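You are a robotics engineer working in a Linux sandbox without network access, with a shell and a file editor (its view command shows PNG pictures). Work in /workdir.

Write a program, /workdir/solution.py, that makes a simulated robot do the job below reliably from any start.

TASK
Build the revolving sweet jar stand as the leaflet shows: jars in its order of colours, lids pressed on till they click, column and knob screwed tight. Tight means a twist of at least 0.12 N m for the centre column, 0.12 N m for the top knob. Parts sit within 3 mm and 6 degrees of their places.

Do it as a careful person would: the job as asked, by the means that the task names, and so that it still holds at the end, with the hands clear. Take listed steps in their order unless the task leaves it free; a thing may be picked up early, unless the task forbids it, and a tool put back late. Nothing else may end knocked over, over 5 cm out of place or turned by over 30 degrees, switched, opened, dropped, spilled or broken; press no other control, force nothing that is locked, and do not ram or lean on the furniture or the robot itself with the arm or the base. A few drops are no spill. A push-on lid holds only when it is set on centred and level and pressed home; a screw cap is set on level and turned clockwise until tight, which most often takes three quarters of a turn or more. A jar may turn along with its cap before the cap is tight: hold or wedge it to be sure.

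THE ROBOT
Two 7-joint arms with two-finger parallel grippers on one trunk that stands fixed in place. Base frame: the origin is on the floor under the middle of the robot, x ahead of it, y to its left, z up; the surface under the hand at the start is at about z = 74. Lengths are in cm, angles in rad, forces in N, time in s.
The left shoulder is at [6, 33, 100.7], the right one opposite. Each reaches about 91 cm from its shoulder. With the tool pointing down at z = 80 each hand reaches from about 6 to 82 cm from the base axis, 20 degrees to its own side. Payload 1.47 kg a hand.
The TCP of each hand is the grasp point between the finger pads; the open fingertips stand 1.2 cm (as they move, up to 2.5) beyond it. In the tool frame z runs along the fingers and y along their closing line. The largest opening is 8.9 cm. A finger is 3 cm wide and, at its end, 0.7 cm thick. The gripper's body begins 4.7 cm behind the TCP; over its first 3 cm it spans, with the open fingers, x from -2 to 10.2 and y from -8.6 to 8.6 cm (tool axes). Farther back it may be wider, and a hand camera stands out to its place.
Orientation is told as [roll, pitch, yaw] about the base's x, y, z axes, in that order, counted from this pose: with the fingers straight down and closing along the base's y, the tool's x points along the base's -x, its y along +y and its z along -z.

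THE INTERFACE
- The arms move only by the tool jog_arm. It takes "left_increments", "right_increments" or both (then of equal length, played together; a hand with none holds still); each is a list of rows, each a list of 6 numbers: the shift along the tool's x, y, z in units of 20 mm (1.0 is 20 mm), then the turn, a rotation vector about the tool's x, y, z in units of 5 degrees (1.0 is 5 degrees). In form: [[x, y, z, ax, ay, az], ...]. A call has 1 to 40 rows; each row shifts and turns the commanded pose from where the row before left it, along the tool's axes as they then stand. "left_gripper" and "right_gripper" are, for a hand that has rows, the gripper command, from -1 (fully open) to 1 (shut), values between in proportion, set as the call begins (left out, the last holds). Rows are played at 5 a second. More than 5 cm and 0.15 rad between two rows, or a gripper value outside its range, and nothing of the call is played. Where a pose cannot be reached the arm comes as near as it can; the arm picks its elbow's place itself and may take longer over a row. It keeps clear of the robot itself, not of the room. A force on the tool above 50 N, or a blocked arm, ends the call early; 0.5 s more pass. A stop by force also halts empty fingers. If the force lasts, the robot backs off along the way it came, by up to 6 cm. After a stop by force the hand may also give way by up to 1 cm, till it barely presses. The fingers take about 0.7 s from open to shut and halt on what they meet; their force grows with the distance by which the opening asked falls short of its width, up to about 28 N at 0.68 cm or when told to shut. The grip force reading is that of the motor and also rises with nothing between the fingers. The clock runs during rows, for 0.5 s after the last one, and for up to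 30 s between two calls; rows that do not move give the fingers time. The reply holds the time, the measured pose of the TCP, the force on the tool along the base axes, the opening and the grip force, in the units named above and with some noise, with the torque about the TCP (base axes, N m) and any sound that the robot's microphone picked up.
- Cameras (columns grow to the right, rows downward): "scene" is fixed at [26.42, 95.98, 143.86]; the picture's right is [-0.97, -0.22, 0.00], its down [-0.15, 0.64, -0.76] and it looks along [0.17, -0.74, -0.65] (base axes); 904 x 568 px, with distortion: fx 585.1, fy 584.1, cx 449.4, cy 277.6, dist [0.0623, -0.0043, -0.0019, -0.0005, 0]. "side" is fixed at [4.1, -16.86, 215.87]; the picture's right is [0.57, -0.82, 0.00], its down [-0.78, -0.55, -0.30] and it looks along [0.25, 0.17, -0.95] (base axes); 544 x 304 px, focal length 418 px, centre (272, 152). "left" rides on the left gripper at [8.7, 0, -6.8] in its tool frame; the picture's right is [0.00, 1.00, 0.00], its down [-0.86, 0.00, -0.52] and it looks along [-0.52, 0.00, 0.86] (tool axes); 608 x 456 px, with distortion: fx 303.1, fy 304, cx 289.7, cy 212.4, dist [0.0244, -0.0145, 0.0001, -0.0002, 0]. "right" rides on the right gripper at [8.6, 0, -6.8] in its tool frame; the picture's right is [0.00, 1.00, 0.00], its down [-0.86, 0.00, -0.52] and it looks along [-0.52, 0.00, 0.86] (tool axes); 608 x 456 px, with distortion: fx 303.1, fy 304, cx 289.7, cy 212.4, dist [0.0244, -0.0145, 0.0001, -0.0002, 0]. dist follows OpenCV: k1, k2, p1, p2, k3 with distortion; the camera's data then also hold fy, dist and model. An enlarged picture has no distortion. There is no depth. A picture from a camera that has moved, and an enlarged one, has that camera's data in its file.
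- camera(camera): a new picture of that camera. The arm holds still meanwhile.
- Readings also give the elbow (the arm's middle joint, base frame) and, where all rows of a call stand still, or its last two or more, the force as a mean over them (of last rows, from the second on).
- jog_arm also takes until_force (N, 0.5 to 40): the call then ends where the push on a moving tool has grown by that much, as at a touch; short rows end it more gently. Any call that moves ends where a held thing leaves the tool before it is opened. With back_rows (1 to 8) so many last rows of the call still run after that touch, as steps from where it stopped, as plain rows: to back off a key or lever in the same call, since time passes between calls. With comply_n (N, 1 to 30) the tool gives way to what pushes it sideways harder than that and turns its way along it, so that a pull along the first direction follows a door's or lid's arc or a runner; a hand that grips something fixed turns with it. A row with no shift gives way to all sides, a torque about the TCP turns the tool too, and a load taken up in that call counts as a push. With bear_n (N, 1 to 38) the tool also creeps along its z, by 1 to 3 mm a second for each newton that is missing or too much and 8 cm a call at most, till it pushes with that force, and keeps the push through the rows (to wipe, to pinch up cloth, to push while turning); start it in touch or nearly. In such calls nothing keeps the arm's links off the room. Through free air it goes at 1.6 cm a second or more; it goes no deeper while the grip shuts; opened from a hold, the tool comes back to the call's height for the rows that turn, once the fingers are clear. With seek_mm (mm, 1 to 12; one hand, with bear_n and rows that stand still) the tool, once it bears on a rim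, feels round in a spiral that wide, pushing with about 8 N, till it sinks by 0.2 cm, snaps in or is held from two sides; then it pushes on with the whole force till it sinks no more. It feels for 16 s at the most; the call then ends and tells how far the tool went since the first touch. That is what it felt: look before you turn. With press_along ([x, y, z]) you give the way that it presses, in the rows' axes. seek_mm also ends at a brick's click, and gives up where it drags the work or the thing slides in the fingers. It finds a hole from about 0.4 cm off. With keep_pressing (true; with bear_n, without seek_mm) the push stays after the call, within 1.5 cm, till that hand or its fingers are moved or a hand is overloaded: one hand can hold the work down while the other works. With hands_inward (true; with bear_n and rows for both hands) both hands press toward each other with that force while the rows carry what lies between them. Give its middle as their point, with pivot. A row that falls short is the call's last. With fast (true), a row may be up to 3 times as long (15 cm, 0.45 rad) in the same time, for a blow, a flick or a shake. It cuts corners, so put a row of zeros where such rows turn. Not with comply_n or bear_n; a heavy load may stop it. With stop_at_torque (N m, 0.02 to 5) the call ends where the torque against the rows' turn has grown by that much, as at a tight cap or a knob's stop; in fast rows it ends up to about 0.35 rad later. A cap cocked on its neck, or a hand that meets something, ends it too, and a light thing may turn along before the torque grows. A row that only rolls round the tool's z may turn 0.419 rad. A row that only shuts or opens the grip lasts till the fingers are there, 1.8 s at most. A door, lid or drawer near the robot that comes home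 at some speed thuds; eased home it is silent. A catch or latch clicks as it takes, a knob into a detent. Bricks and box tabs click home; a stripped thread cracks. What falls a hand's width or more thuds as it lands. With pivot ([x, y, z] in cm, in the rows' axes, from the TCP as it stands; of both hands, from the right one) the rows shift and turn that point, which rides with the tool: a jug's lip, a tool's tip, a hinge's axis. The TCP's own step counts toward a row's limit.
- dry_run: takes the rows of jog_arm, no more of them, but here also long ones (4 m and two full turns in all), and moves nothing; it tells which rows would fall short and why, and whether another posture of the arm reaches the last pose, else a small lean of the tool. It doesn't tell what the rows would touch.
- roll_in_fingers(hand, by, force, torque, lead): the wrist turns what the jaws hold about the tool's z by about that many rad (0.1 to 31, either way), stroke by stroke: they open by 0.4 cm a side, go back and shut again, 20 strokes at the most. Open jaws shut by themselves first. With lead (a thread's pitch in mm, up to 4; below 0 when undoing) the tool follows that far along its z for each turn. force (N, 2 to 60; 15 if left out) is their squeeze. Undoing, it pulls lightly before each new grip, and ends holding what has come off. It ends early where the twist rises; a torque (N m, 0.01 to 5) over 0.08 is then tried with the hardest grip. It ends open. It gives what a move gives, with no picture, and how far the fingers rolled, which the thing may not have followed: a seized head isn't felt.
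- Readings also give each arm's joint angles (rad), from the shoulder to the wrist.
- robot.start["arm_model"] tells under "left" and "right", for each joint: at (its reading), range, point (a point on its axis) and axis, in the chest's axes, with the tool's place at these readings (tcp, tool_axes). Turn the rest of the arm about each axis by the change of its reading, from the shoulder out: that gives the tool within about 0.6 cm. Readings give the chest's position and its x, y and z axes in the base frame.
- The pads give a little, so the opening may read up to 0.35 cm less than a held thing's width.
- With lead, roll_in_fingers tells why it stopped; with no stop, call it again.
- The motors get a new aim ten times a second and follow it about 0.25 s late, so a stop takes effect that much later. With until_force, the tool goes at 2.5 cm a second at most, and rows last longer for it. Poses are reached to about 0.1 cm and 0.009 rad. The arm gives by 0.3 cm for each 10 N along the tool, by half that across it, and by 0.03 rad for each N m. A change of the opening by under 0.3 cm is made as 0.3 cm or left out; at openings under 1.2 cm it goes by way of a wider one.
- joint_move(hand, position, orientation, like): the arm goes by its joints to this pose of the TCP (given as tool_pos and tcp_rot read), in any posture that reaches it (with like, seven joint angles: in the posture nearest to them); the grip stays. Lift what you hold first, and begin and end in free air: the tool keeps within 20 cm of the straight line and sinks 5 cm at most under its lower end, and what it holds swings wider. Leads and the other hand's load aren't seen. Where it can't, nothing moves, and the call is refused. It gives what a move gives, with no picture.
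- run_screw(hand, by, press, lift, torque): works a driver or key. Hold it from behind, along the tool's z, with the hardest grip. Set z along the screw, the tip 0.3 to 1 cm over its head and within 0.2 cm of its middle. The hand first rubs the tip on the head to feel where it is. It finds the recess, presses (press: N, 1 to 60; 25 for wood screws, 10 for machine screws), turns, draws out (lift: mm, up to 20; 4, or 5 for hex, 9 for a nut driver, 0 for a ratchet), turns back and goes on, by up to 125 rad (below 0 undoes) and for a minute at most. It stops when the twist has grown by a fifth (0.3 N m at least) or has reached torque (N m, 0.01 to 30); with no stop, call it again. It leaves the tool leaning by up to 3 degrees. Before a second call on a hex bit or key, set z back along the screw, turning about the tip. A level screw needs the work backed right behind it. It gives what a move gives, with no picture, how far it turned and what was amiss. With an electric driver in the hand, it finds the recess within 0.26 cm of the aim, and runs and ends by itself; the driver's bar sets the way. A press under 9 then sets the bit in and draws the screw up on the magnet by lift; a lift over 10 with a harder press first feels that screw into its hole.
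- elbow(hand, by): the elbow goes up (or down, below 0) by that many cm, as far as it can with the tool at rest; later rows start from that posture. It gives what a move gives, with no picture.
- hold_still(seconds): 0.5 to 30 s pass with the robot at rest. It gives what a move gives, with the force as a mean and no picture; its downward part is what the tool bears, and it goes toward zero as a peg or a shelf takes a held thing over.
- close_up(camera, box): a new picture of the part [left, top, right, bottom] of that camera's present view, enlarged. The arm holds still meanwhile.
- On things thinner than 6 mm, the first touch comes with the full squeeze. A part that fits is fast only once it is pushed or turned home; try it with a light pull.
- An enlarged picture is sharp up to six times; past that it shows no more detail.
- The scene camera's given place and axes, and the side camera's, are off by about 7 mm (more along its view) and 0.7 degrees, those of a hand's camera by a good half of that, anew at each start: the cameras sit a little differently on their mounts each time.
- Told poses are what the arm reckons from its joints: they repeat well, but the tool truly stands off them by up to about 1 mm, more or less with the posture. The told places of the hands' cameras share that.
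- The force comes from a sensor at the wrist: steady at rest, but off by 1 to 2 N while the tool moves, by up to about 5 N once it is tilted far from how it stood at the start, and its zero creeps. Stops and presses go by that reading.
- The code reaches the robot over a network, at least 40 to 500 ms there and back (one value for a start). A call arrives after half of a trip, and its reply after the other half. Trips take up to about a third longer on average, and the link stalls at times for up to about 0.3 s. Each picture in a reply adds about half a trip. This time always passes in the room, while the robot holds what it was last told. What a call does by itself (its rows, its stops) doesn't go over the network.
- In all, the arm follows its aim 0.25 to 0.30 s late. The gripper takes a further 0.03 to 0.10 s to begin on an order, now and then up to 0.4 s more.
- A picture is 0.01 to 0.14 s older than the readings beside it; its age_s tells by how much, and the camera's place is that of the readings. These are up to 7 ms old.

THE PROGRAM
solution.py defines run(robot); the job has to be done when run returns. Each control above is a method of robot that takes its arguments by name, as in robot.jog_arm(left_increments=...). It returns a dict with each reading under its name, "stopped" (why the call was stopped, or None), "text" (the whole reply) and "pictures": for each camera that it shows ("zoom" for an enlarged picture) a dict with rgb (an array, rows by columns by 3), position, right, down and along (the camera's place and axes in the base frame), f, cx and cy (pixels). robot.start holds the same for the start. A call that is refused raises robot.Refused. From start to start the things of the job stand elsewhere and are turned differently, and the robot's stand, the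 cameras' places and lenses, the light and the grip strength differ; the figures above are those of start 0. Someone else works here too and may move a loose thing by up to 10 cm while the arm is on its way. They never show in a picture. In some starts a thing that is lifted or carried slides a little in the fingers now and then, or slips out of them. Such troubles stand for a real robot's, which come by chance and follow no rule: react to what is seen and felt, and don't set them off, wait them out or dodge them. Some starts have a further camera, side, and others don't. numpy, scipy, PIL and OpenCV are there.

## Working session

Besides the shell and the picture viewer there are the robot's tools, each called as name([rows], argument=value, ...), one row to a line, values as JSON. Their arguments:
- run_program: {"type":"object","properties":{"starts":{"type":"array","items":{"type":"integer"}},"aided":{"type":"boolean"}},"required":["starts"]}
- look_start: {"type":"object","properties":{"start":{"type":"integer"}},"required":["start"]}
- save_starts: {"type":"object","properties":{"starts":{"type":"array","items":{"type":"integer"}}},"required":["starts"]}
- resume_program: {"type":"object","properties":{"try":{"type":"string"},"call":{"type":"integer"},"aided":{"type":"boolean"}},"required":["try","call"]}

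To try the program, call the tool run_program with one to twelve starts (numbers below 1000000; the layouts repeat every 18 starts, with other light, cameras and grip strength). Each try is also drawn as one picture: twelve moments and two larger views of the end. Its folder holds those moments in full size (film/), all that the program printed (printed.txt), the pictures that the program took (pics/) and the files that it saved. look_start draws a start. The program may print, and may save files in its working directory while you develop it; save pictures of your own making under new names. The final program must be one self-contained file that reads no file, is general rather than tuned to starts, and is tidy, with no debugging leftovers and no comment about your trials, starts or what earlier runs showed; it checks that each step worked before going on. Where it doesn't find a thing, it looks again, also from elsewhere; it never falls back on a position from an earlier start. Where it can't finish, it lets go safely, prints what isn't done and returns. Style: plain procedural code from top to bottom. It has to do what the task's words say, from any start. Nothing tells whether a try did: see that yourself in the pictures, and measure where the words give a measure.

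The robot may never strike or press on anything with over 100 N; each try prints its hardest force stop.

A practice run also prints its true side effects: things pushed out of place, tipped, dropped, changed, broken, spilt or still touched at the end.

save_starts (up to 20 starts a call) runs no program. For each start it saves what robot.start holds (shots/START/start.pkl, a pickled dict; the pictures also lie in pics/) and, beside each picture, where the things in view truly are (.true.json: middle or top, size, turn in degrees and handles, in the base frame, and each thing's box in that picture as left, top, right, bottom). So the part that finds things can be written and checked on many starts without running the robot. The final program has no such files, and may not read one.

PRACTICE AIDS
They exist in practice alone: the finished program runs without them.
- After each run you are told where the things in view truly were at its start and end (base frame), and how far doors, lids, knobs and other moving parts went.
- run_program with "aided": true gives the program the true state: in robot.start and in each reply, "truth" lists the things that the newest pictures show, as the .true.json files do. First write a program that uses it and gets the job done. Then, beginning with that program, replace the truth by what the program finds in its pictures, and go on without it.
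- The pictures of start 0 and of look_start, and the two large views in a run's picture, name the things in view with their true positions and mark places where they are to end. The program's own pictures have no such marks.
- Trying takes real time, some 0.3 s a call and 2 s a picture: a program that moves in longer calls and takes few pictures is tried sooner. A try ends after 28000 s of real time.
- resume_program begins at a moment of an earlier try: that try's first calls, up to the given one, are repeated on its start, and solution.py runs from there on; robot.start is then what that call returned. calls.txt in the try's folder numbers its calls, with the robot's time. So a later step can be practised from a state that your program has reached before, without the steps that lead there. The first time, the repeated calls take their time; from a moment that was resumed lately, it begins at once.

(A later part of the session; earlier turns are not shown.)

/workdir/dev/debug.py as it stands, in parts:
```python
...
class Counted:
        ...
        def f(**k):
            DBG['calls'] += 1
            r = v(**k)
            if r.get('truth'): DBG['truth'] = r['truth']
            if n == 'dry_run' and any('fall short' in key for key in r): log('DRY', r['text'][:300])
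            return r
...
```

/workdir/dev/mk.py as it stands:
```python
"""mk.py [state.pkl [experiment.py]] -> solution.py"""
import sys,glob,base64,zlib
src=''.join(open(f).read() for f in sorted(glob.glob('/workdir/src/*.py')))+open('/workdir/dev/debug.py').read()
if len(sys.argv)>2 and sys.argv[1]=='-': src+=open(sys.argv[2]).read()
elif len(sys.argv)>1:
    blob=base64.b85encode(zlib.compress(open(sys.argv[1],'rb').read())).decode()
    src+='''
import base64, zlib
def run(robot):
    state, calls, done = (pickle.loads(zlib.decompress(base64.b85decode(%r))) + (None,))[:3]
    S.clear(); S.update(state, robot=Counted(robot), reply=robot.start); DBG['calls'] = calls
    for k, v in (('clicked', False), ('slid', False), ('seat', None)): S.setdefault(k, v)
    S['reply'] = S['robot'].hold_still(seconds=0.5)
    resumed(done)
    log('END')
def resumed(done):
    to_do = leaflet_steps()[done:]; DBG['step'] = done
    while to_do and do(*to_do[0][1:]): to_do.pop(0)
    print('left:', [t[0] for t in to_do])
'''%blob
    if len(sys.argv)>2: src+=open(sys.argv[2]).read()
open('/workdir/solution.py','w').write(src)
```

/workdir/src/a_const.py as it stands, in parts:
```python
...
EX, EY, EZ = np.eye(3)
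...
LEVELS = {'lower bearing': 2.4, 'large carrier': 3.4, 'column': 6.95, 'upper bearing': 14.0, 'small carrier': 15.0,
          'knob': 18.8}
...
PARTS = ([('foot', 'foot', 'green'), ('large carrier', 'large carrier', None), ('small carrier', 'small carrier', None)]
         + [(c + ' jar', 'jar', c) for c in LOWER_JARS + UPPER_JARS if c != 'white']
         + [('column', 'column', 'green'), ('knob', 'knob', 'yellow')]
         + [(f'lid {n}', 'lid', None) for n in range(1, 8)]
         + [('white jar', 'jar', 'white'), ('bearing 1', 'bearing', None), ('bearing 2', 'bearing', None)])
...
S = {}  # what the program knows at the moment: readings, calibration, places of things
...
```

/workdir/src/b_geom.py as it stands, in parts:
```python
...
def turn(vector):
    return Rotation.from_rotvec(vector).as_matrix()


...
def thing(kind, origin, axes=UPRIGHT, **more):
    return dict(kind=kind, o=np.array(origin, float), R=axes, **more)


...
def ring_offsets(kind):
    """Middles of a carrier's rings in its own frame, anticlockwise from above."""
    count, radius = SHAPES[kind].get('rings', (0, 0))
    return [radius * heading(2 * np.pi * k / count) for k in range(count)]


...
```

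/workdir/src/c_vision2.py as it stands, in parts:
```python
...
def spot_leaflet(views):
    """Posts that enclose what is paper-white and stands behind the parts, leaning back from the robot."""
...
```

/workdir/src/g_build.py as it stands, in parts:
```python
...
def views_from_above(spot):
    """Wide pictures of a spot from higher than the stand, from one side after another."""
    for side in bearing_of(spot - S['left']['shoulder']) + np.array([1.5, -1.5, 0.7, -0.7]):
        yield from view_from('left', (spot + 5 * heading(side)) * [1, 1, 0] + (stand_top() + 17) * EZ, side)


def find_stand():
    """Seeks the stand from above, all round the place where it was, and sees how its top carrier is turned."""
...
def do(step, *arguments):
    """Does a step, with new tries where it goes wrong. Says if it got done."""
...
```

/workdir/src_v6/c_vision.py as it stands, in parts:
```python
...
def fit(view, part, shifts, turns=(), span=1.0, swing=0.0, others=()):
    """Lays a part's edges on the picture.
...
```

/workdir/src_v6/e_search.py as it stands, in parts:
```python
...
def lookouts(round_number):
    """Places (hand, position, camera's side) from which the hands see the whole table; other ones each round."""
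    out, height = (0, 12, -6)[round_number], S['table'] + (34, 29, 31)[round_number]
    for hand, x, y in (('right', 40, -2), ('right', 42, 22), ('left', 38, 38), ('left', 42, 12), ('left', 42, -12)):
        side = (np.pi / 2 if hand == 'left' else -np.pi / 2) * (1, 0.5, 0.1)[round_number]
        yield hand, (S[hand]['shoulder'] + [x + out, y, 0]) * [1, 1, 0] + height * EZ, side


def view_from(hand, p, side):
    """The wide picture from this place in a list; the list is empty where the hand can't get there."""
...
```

```bash
cd /workdir && cat > dev/e20.py <<'E'

def run(robot):
    robot = Counted(robot)
    S.clear()
    S.update({'robot': robot, 'reply': robot.start, 'table': 74.0, 'things': {}, 'used': [], 'mistakes': [],
              'last seen': {}, 'leaflet': np.zeros((0, 4)), 'seat': None, 'clicked': False, 'slid': False})
    S['reply'] = robot.hold_still(seconds=0.5)
    for hand, y in (('left', 33), ('right', -33)):
        S[hand] = dict(shoulder=S['reply']['chest position'] + np.array([6, y, 0]) @ np.array(S['reply']['chest axes']), load=None, parked=False)
    o = np.array([41.8, 12.3, 74.0])
    T = S['things']
    T['foot'] = thing('foot', o, name='foot', colour='green', riders=[thing('column', [0, 0, 6.6]), thing('knob', [0, 0, 18.1])])
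    for c in ('large carrier', 'small carrier'):
        T[c] = thing(c, o + LEVELS[c] * EZ, name=c, colour=None,
                     riders=[thing('jar', r + .3 * EZ) for r in ring_offsets(c)] + [thing('lid', r + 5.8 * EZ) for r in ring_offsets(c)[:4 if c[0] == 'l' else 2]])
    S['used'] = [n for n, _, _ in PARTS if n not in ('foot', 'lid 1')]
    hull = cv2.convexHull(np.array([(35, 60), (24, -7), (26, -23), (37, -30), (57, -28), (61, 20), (58, 44), (23, 26)], np.float32))
    S['ground'] = np.array([(x, y, cv2.pointPolygonTest(hull, (x, y), True)) for x in np.arange(10.0, 90, 2) for y in np.arange(-60.0, 100, 2)])
    views = []
    for lookout in lookouts(0):
        views += view_from(*lookout)
    S['leaflet'] = spot_leaflet(views)
    S['leaflet'] = S['leaflet'][S['leaflet'][:, 0] > 58]
    find_stand()
    v = next(views_from_above(o))
    fits = [fit(v, dict(T['small carrier'], R=turn(k * 2 * np.pi / 3 * EZ) @ T['small carrier']['R']), [EX, EY], [0.15 * EZ], 0.5) for k in range(3)]
    T['small carrier'] = max(fits, key=lambda f: f['score'])
    S['last seen']['lid 1'] = thing('lid', [46, -6, 78], name='lid 1', colour=None)
    print(do(add_lid, 'small carrier', 2), do(press_lid, 'small carrier', 2), do(park, 'left'))
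E
python3 dev/mk.py - dev/e20.py
```

```text
(no output)
```

resume_program(try="034_start115", call=535, aided=true)

```text
start 115: the program ran to its end; ended at 1290 s after 100 calls; force stops 0; side effects: none; picture: runs/036_start115/film.png
truly, at the start (base frame, cm): jar stand foot middle [41.8, 12.3, 77.8], turned -68.0 degrees; thrust bearing middle [55.1, 31.4, 74.5], turned 101.0 degrees; large jar carrier middle [41.1, 36.1, 75.5], turned -94.0 degrees; red sweet jar middle [35.6, 59.9, 77.1], turned 137.0 degrees; yellow sweet jar middle [24.5, -7.0, 77.1], turned -62.0 degrees; green sweet jar middle [57.8, 44.4, 77.1], turned -173.0 degrees; purple sweet jar middle [26.6, -23.2, 77.1], turned 162.0 degrees; thrust bearing middle [26.1, 9.5, 74.5], turned 103.0 degrees; small jar carrier middle [41.7, -14.8, 75.5], turned 87.0 degrees; orange sweet jar middle [26.0, 41.2, 77.1], turned 1.0 degrees; blue sweet jar middle [56.9, -27.9, 77.1], turned 154.0 degrees; white sweet jar middle [37.4, -30.6, 77.1], turned -60.0 degrees; centre column middle [60.8, 19.8, 75.6], turned 3.0 degrees; top knob middle [58.2, -14.0, 75.3], turned -114.0 degrees; jar lid middle [44.0, 56.0, 75.3], turned -105.0 degrees; jar lid middle [23.3, 26.4, 75.3], turned -101.0 degrees
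truly, at the end (base frame, cm): jar stand foot middle [41.8, 12.3, 77.8], turned -68.0 degrees; large jar carrier middle [41.7, 12.4, 78.9], turned -94.0 degrees; red sweet jar middle [46.3, 16.5, 80.9], turned 147.0 degrees; yellow sweet jar middle [37.8, 16.9, 80.9], turned 38.0 degrees; green sweet jar middle [37.1, 8.4, 80.9], turned 17.0 degrees; purple sweet jar middle [45.8, 7.7, 80.9], turned -146.0 degrees; thrust bearing middle [41.8, 12.3, 76.9], turned 94.0 degrees; small jar carrier middle [41.8, 12.4, 90.5], turned 88.0 degrees; orange sweet jar middle [47.0, 12.3, 92.5], turned -22.0 degrees; blue sweet jar middle [39.3, 17.1, 92.5], turned 84.0 degrees; white sweet jar middle [39.1, 7.9, 92.5], turned -35.0 degrees; top knob middle [41.8, 12.3, 93.9], turned -180.0 degrees; jar lid middle [47.0, 12.3, 96.1], turned -99.0 degrees; jar lid middle [45.8, 7.7, 84.5], turned 99.0 degrees; jar lid middle [37.1, 8.4, 84.5], turned -25.0 degrees; jar lid middle [37.8, 16.9, 84.5], turned 126.0 degrees
True True True
```

```bash
cd /workdir && grep -E "GRIP|TROUBLE|LOSE|SPOTTED|LOAD|recognise|_lid |heard" runs/036_start115/log.txt | cut -c1-230
```

```text
[32|1180s] STEP add_lid ('small carrier', 2) real 2006s cpu 20s
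[35|1185s] SPOTTED lid 1 46,-4 0.83 MISSING []
[38|1194s] fit f042_c38_lid o [47.3  -3.67 76.32] d [1.01 0.55 0.  ] axis [-0.55 -0.38 -0.74] yaw 34.7 score 0.30 ERR?
[38|1194s] recognise [46.13 -4.41 76.6 ] [ 0.  0. -1.] score 0.58
[38|1194s] recognise [46.13 -4.41 76.6 ] [ 0. -0. -1.] score 0.58
[41|1200s] fit f043_c41_lid o [46.17 -4.4  76.6 ] d [0.03 0.01 0.  ] axis [ 0.  0. -1.] yaw -180.0 score 0.76 ERR?
[41|1200s] recognise [46.17 -4.4  76.6 ] [ 0.  0. -1.] score 0.76
[41|1200s] recognise [46.17 -4.4  76.6 ] [ 0. -0. -1.] score 0.76
[41|1200s] GRIP lid 1 left [5.24 0.   0.  ] False 2.41 cost 3.28
[45|1206s] fit f044_c45_lid o [46.15 -4.4  76.52] d [ 0.04  0.03 -0.08] axis [ 0.   -0.01 -1.  ] yaw 120.0 score 0.62 ERR?
[49|1213s] fit f045_c49_lid o [45.16 -8.2  79.21] d [ 0.04  0.02 -0.08] axis [ 0.64  0.17 -0.75] yaw -165.1 score 0.59 ERR?
[49|1213s] LOAD lid 1 slid(tool) [-0.01  0.05  0.  ] rot [ 0. -0. -0.] before ERR? after ERR?
[56|1224s] fit f046_c56_lid o [45.06 -8.22 76.32] d [-0.1  0.   0. ] axis [ 0.64  0.18 -0.74] yaw -164.5 score 0.83 ERR?
[56|1224s] recognise [45.06 -8.22 76.32] [ 0.64  0.18 -0.74] score 0.83
[56|1224s] recognise [45.06 -8.22 76.32] [ 0.64  0.18 -0.74] score 0.83
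[56|1224s] GRIP lid 1 left [ 0.   -0.52  0.  ] False 0.84 cost 0.56
[60|1230s] fit f047_c60_lid o [45.02 -8.22 76.26] d [-0.04  0.03 -0.07] axis [ 0.64  0.18 -0.74] yaw -164.5 score 0.95 ERR?
[64|1237s] fit f048_c64_lid o [45.38 -8.62 78.66] d [ 0.06  0.1  -0.05] axis [0.52 0.53 0.67] yaw 45.2 score 0.96 ERR?
[64|1237s] LOAD lid 1 slid(tool) [0.01 0.02 0.05] rot [-0. -0. -0.] before ERR? after ERR?
[68|1244s] LOSE lid 1 [45.32 -8.69 75.75] None since lift 11.8
[71|1247s] SPOTTED lid 1 45,-9 0.89 MISSING []
[74|1252s] fit f049_c74_lid o [45.24 -8.65 74.  ] d [ 0.03 -0.03  0.  ] axis [0. 0. 1.] yaw 0.0 score 0.98 ERR?
[74|1252s] recognise [45.24 -8.65 74.  ] [0. 0. 1.] score 0.98
[74|1252s] recognise [45.24 -8.65 74.  ] [0. 0. 1.] score 0.98
[74|1252s] GRIP lid 1 left [0. 0. 0.] True 0.0 cost 0.48
[78|1258s] fit f050_c78_lid o [45.26 -8.58 74.02] d [0.02 0.02 0.02] axis [0.01 0.01 1.  ] yaw -0.0 score 0.78 ERR?
[82|1265s] fit f051_c82_lid o [38.7   8.02 97.99] d [ 0.06  0.02 -0.03] axis [ 0.01 -0.    1.  ] yaw -0.1 score 0.87 ERR?
[82|1265s] LOAD lid 1 slid(tool) [0.04 0.   0.05] rot [ 0. -0.  0.] before ERR? after ERR?
[86|1269s] fit f053_c86_lid o [38.8   8.07 95.34] d [0.   0.02 0.28] axis [0.01 0.01 1.  ] yaw -0.1 score 0.86 ERR?
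[86|1269s] LOAD lid 1 slid(tool) [-0.01 -0.   -0.03] rot [ 0. -0. -0.] before ERR? after ERR?
[93|1276s] STEP press_lid ('small carrier', 2) real 2177s cpu 31s
[97|1284s] jog_ l 8 {'bear_n': 20} [38.93, 7.7, 99.55] [0.009, 0.018, 3.14] F [-3.3, -3.6, 19.5] gap 0.0 q7 0.61/0.66 el 130/130 ['heard: snap']
```

View /workdir/runs/036_start115/film.png

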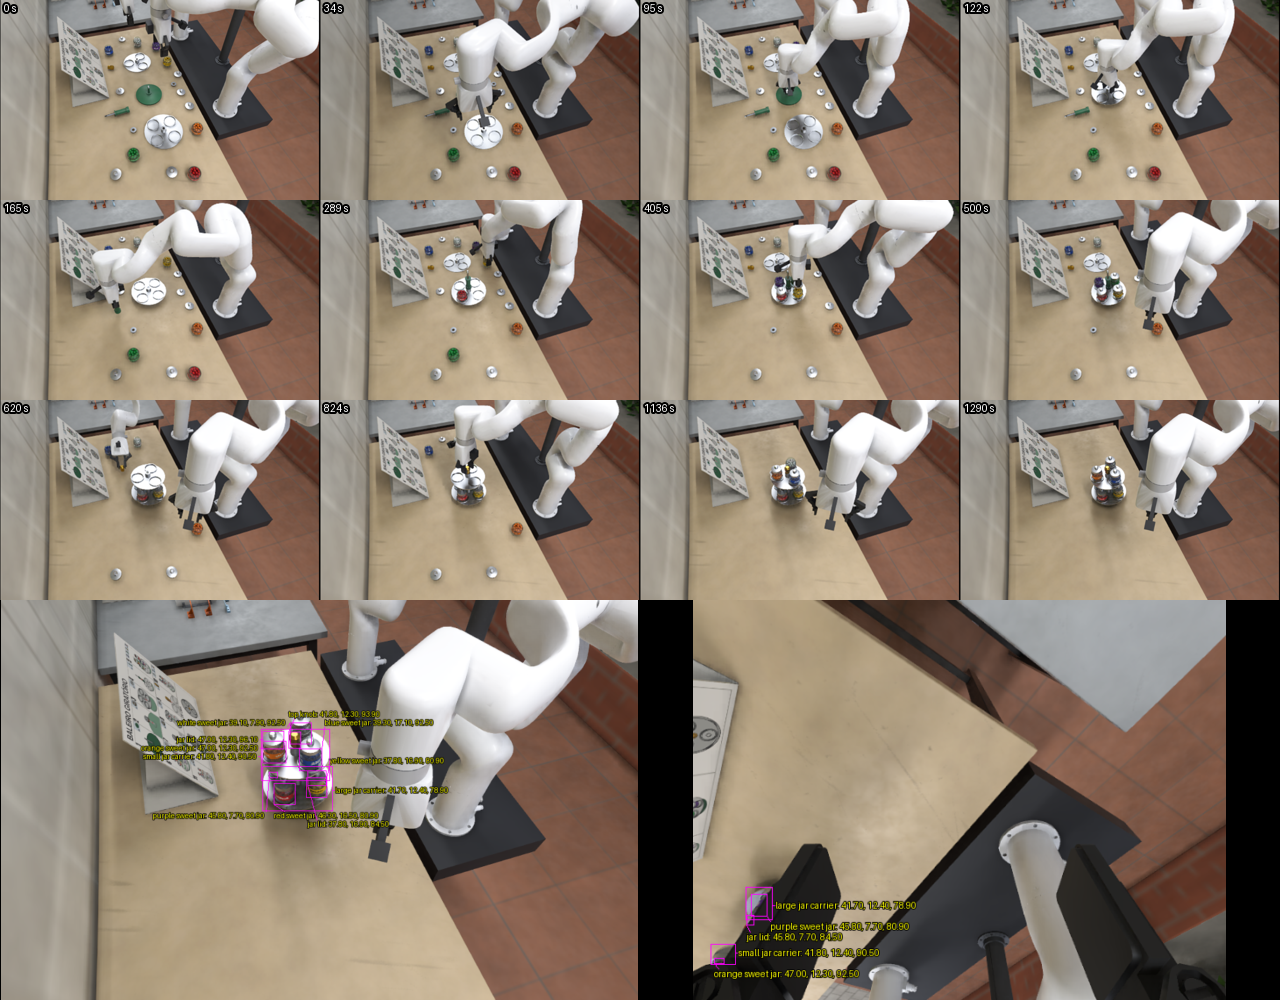

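```bash
cd /workdir && ls runs/034_start112/film | head -30; python3 -c "
import cv2, numpy as np
a=[cv2.imread('runs/034_start%d/film.png'%s)[:600] for s in (112,117)]
cv2.imwrite('v/two.png',np.vstack(a))"; cat runs/034_start112/printed.txt runs/034_start117/printed.txt
```

```text
00_0s.png
01_25s.png
02_86s.png
03_115s.png
04_148s.png
05_190s.png
06_344s.png
07_431s.png
08_534s.png
09_669s.png
10_980s.png
11_1134s.png
The stand is built.
The stand is built.
```

View /workdir/v/two.png

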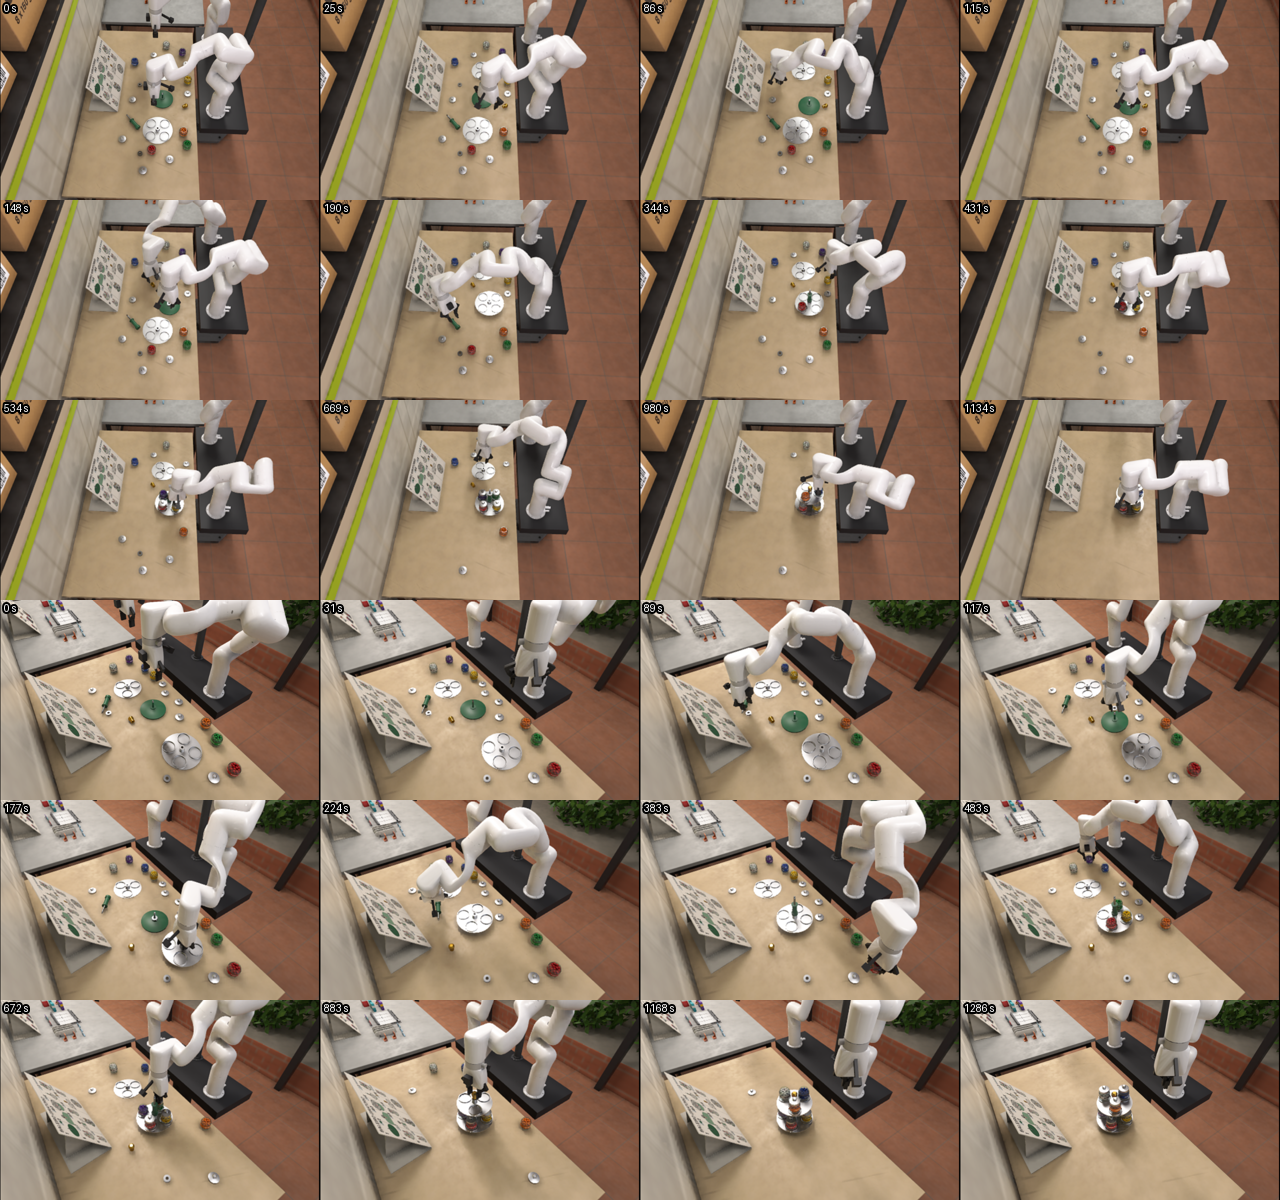

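```bash
cd /workdir && cat src/*.py > solution.py && cp -r src src_v7 && python3 -c "import solution" && awk 'length>120' solution.py | wc -l && diff -r src_v6 src
```

```text
0
diff -r src_v6/b_geom.py src/b_geom.py
110a111,114
> def on_its_head(part):
>     return part['R'][2, 2] < -0.95
> 
> 
diff -r src_v6/c_vision2.py src/c_vision2.py
115c115,116
<         return [UPRIGHT] + [tilted_axes(a, FALLEN[kind]['tilt']) for a in np.arange(20) * np.pi / 10]
---
>         lying = [tilted_axes(a, FALLEN[kind]['tilt']) for a in np.arange(20) * np.pi / 10]
>         return [UPRIGHT, *lying, turn(np.pi * EY)] if kind == 'lid' else [UPRIGHT, *lying]
diff -r src_v6/f_handle.py src/f_handle.py
6a7,8
>     if on_its_head(part):  # it is to be tipped over the way that raises the camera
>         part = dict(part, R=tilted_axes(side, np.pi - 0.02))
23c25
<     return 0.0 if upright(part) else bearing_of(part['R'][:, 2])
---
>     return 0.0 if upright(part) or on_its_head(part) else bearing_of(part['R'][:, 2])
63a66,67
>     elif on_its_head(part):
>         grips, sides, rolls, tilt = [], np.arange(24) * np.pi / 12, (0,), FALLEN[part['kind']]['tilt']
```

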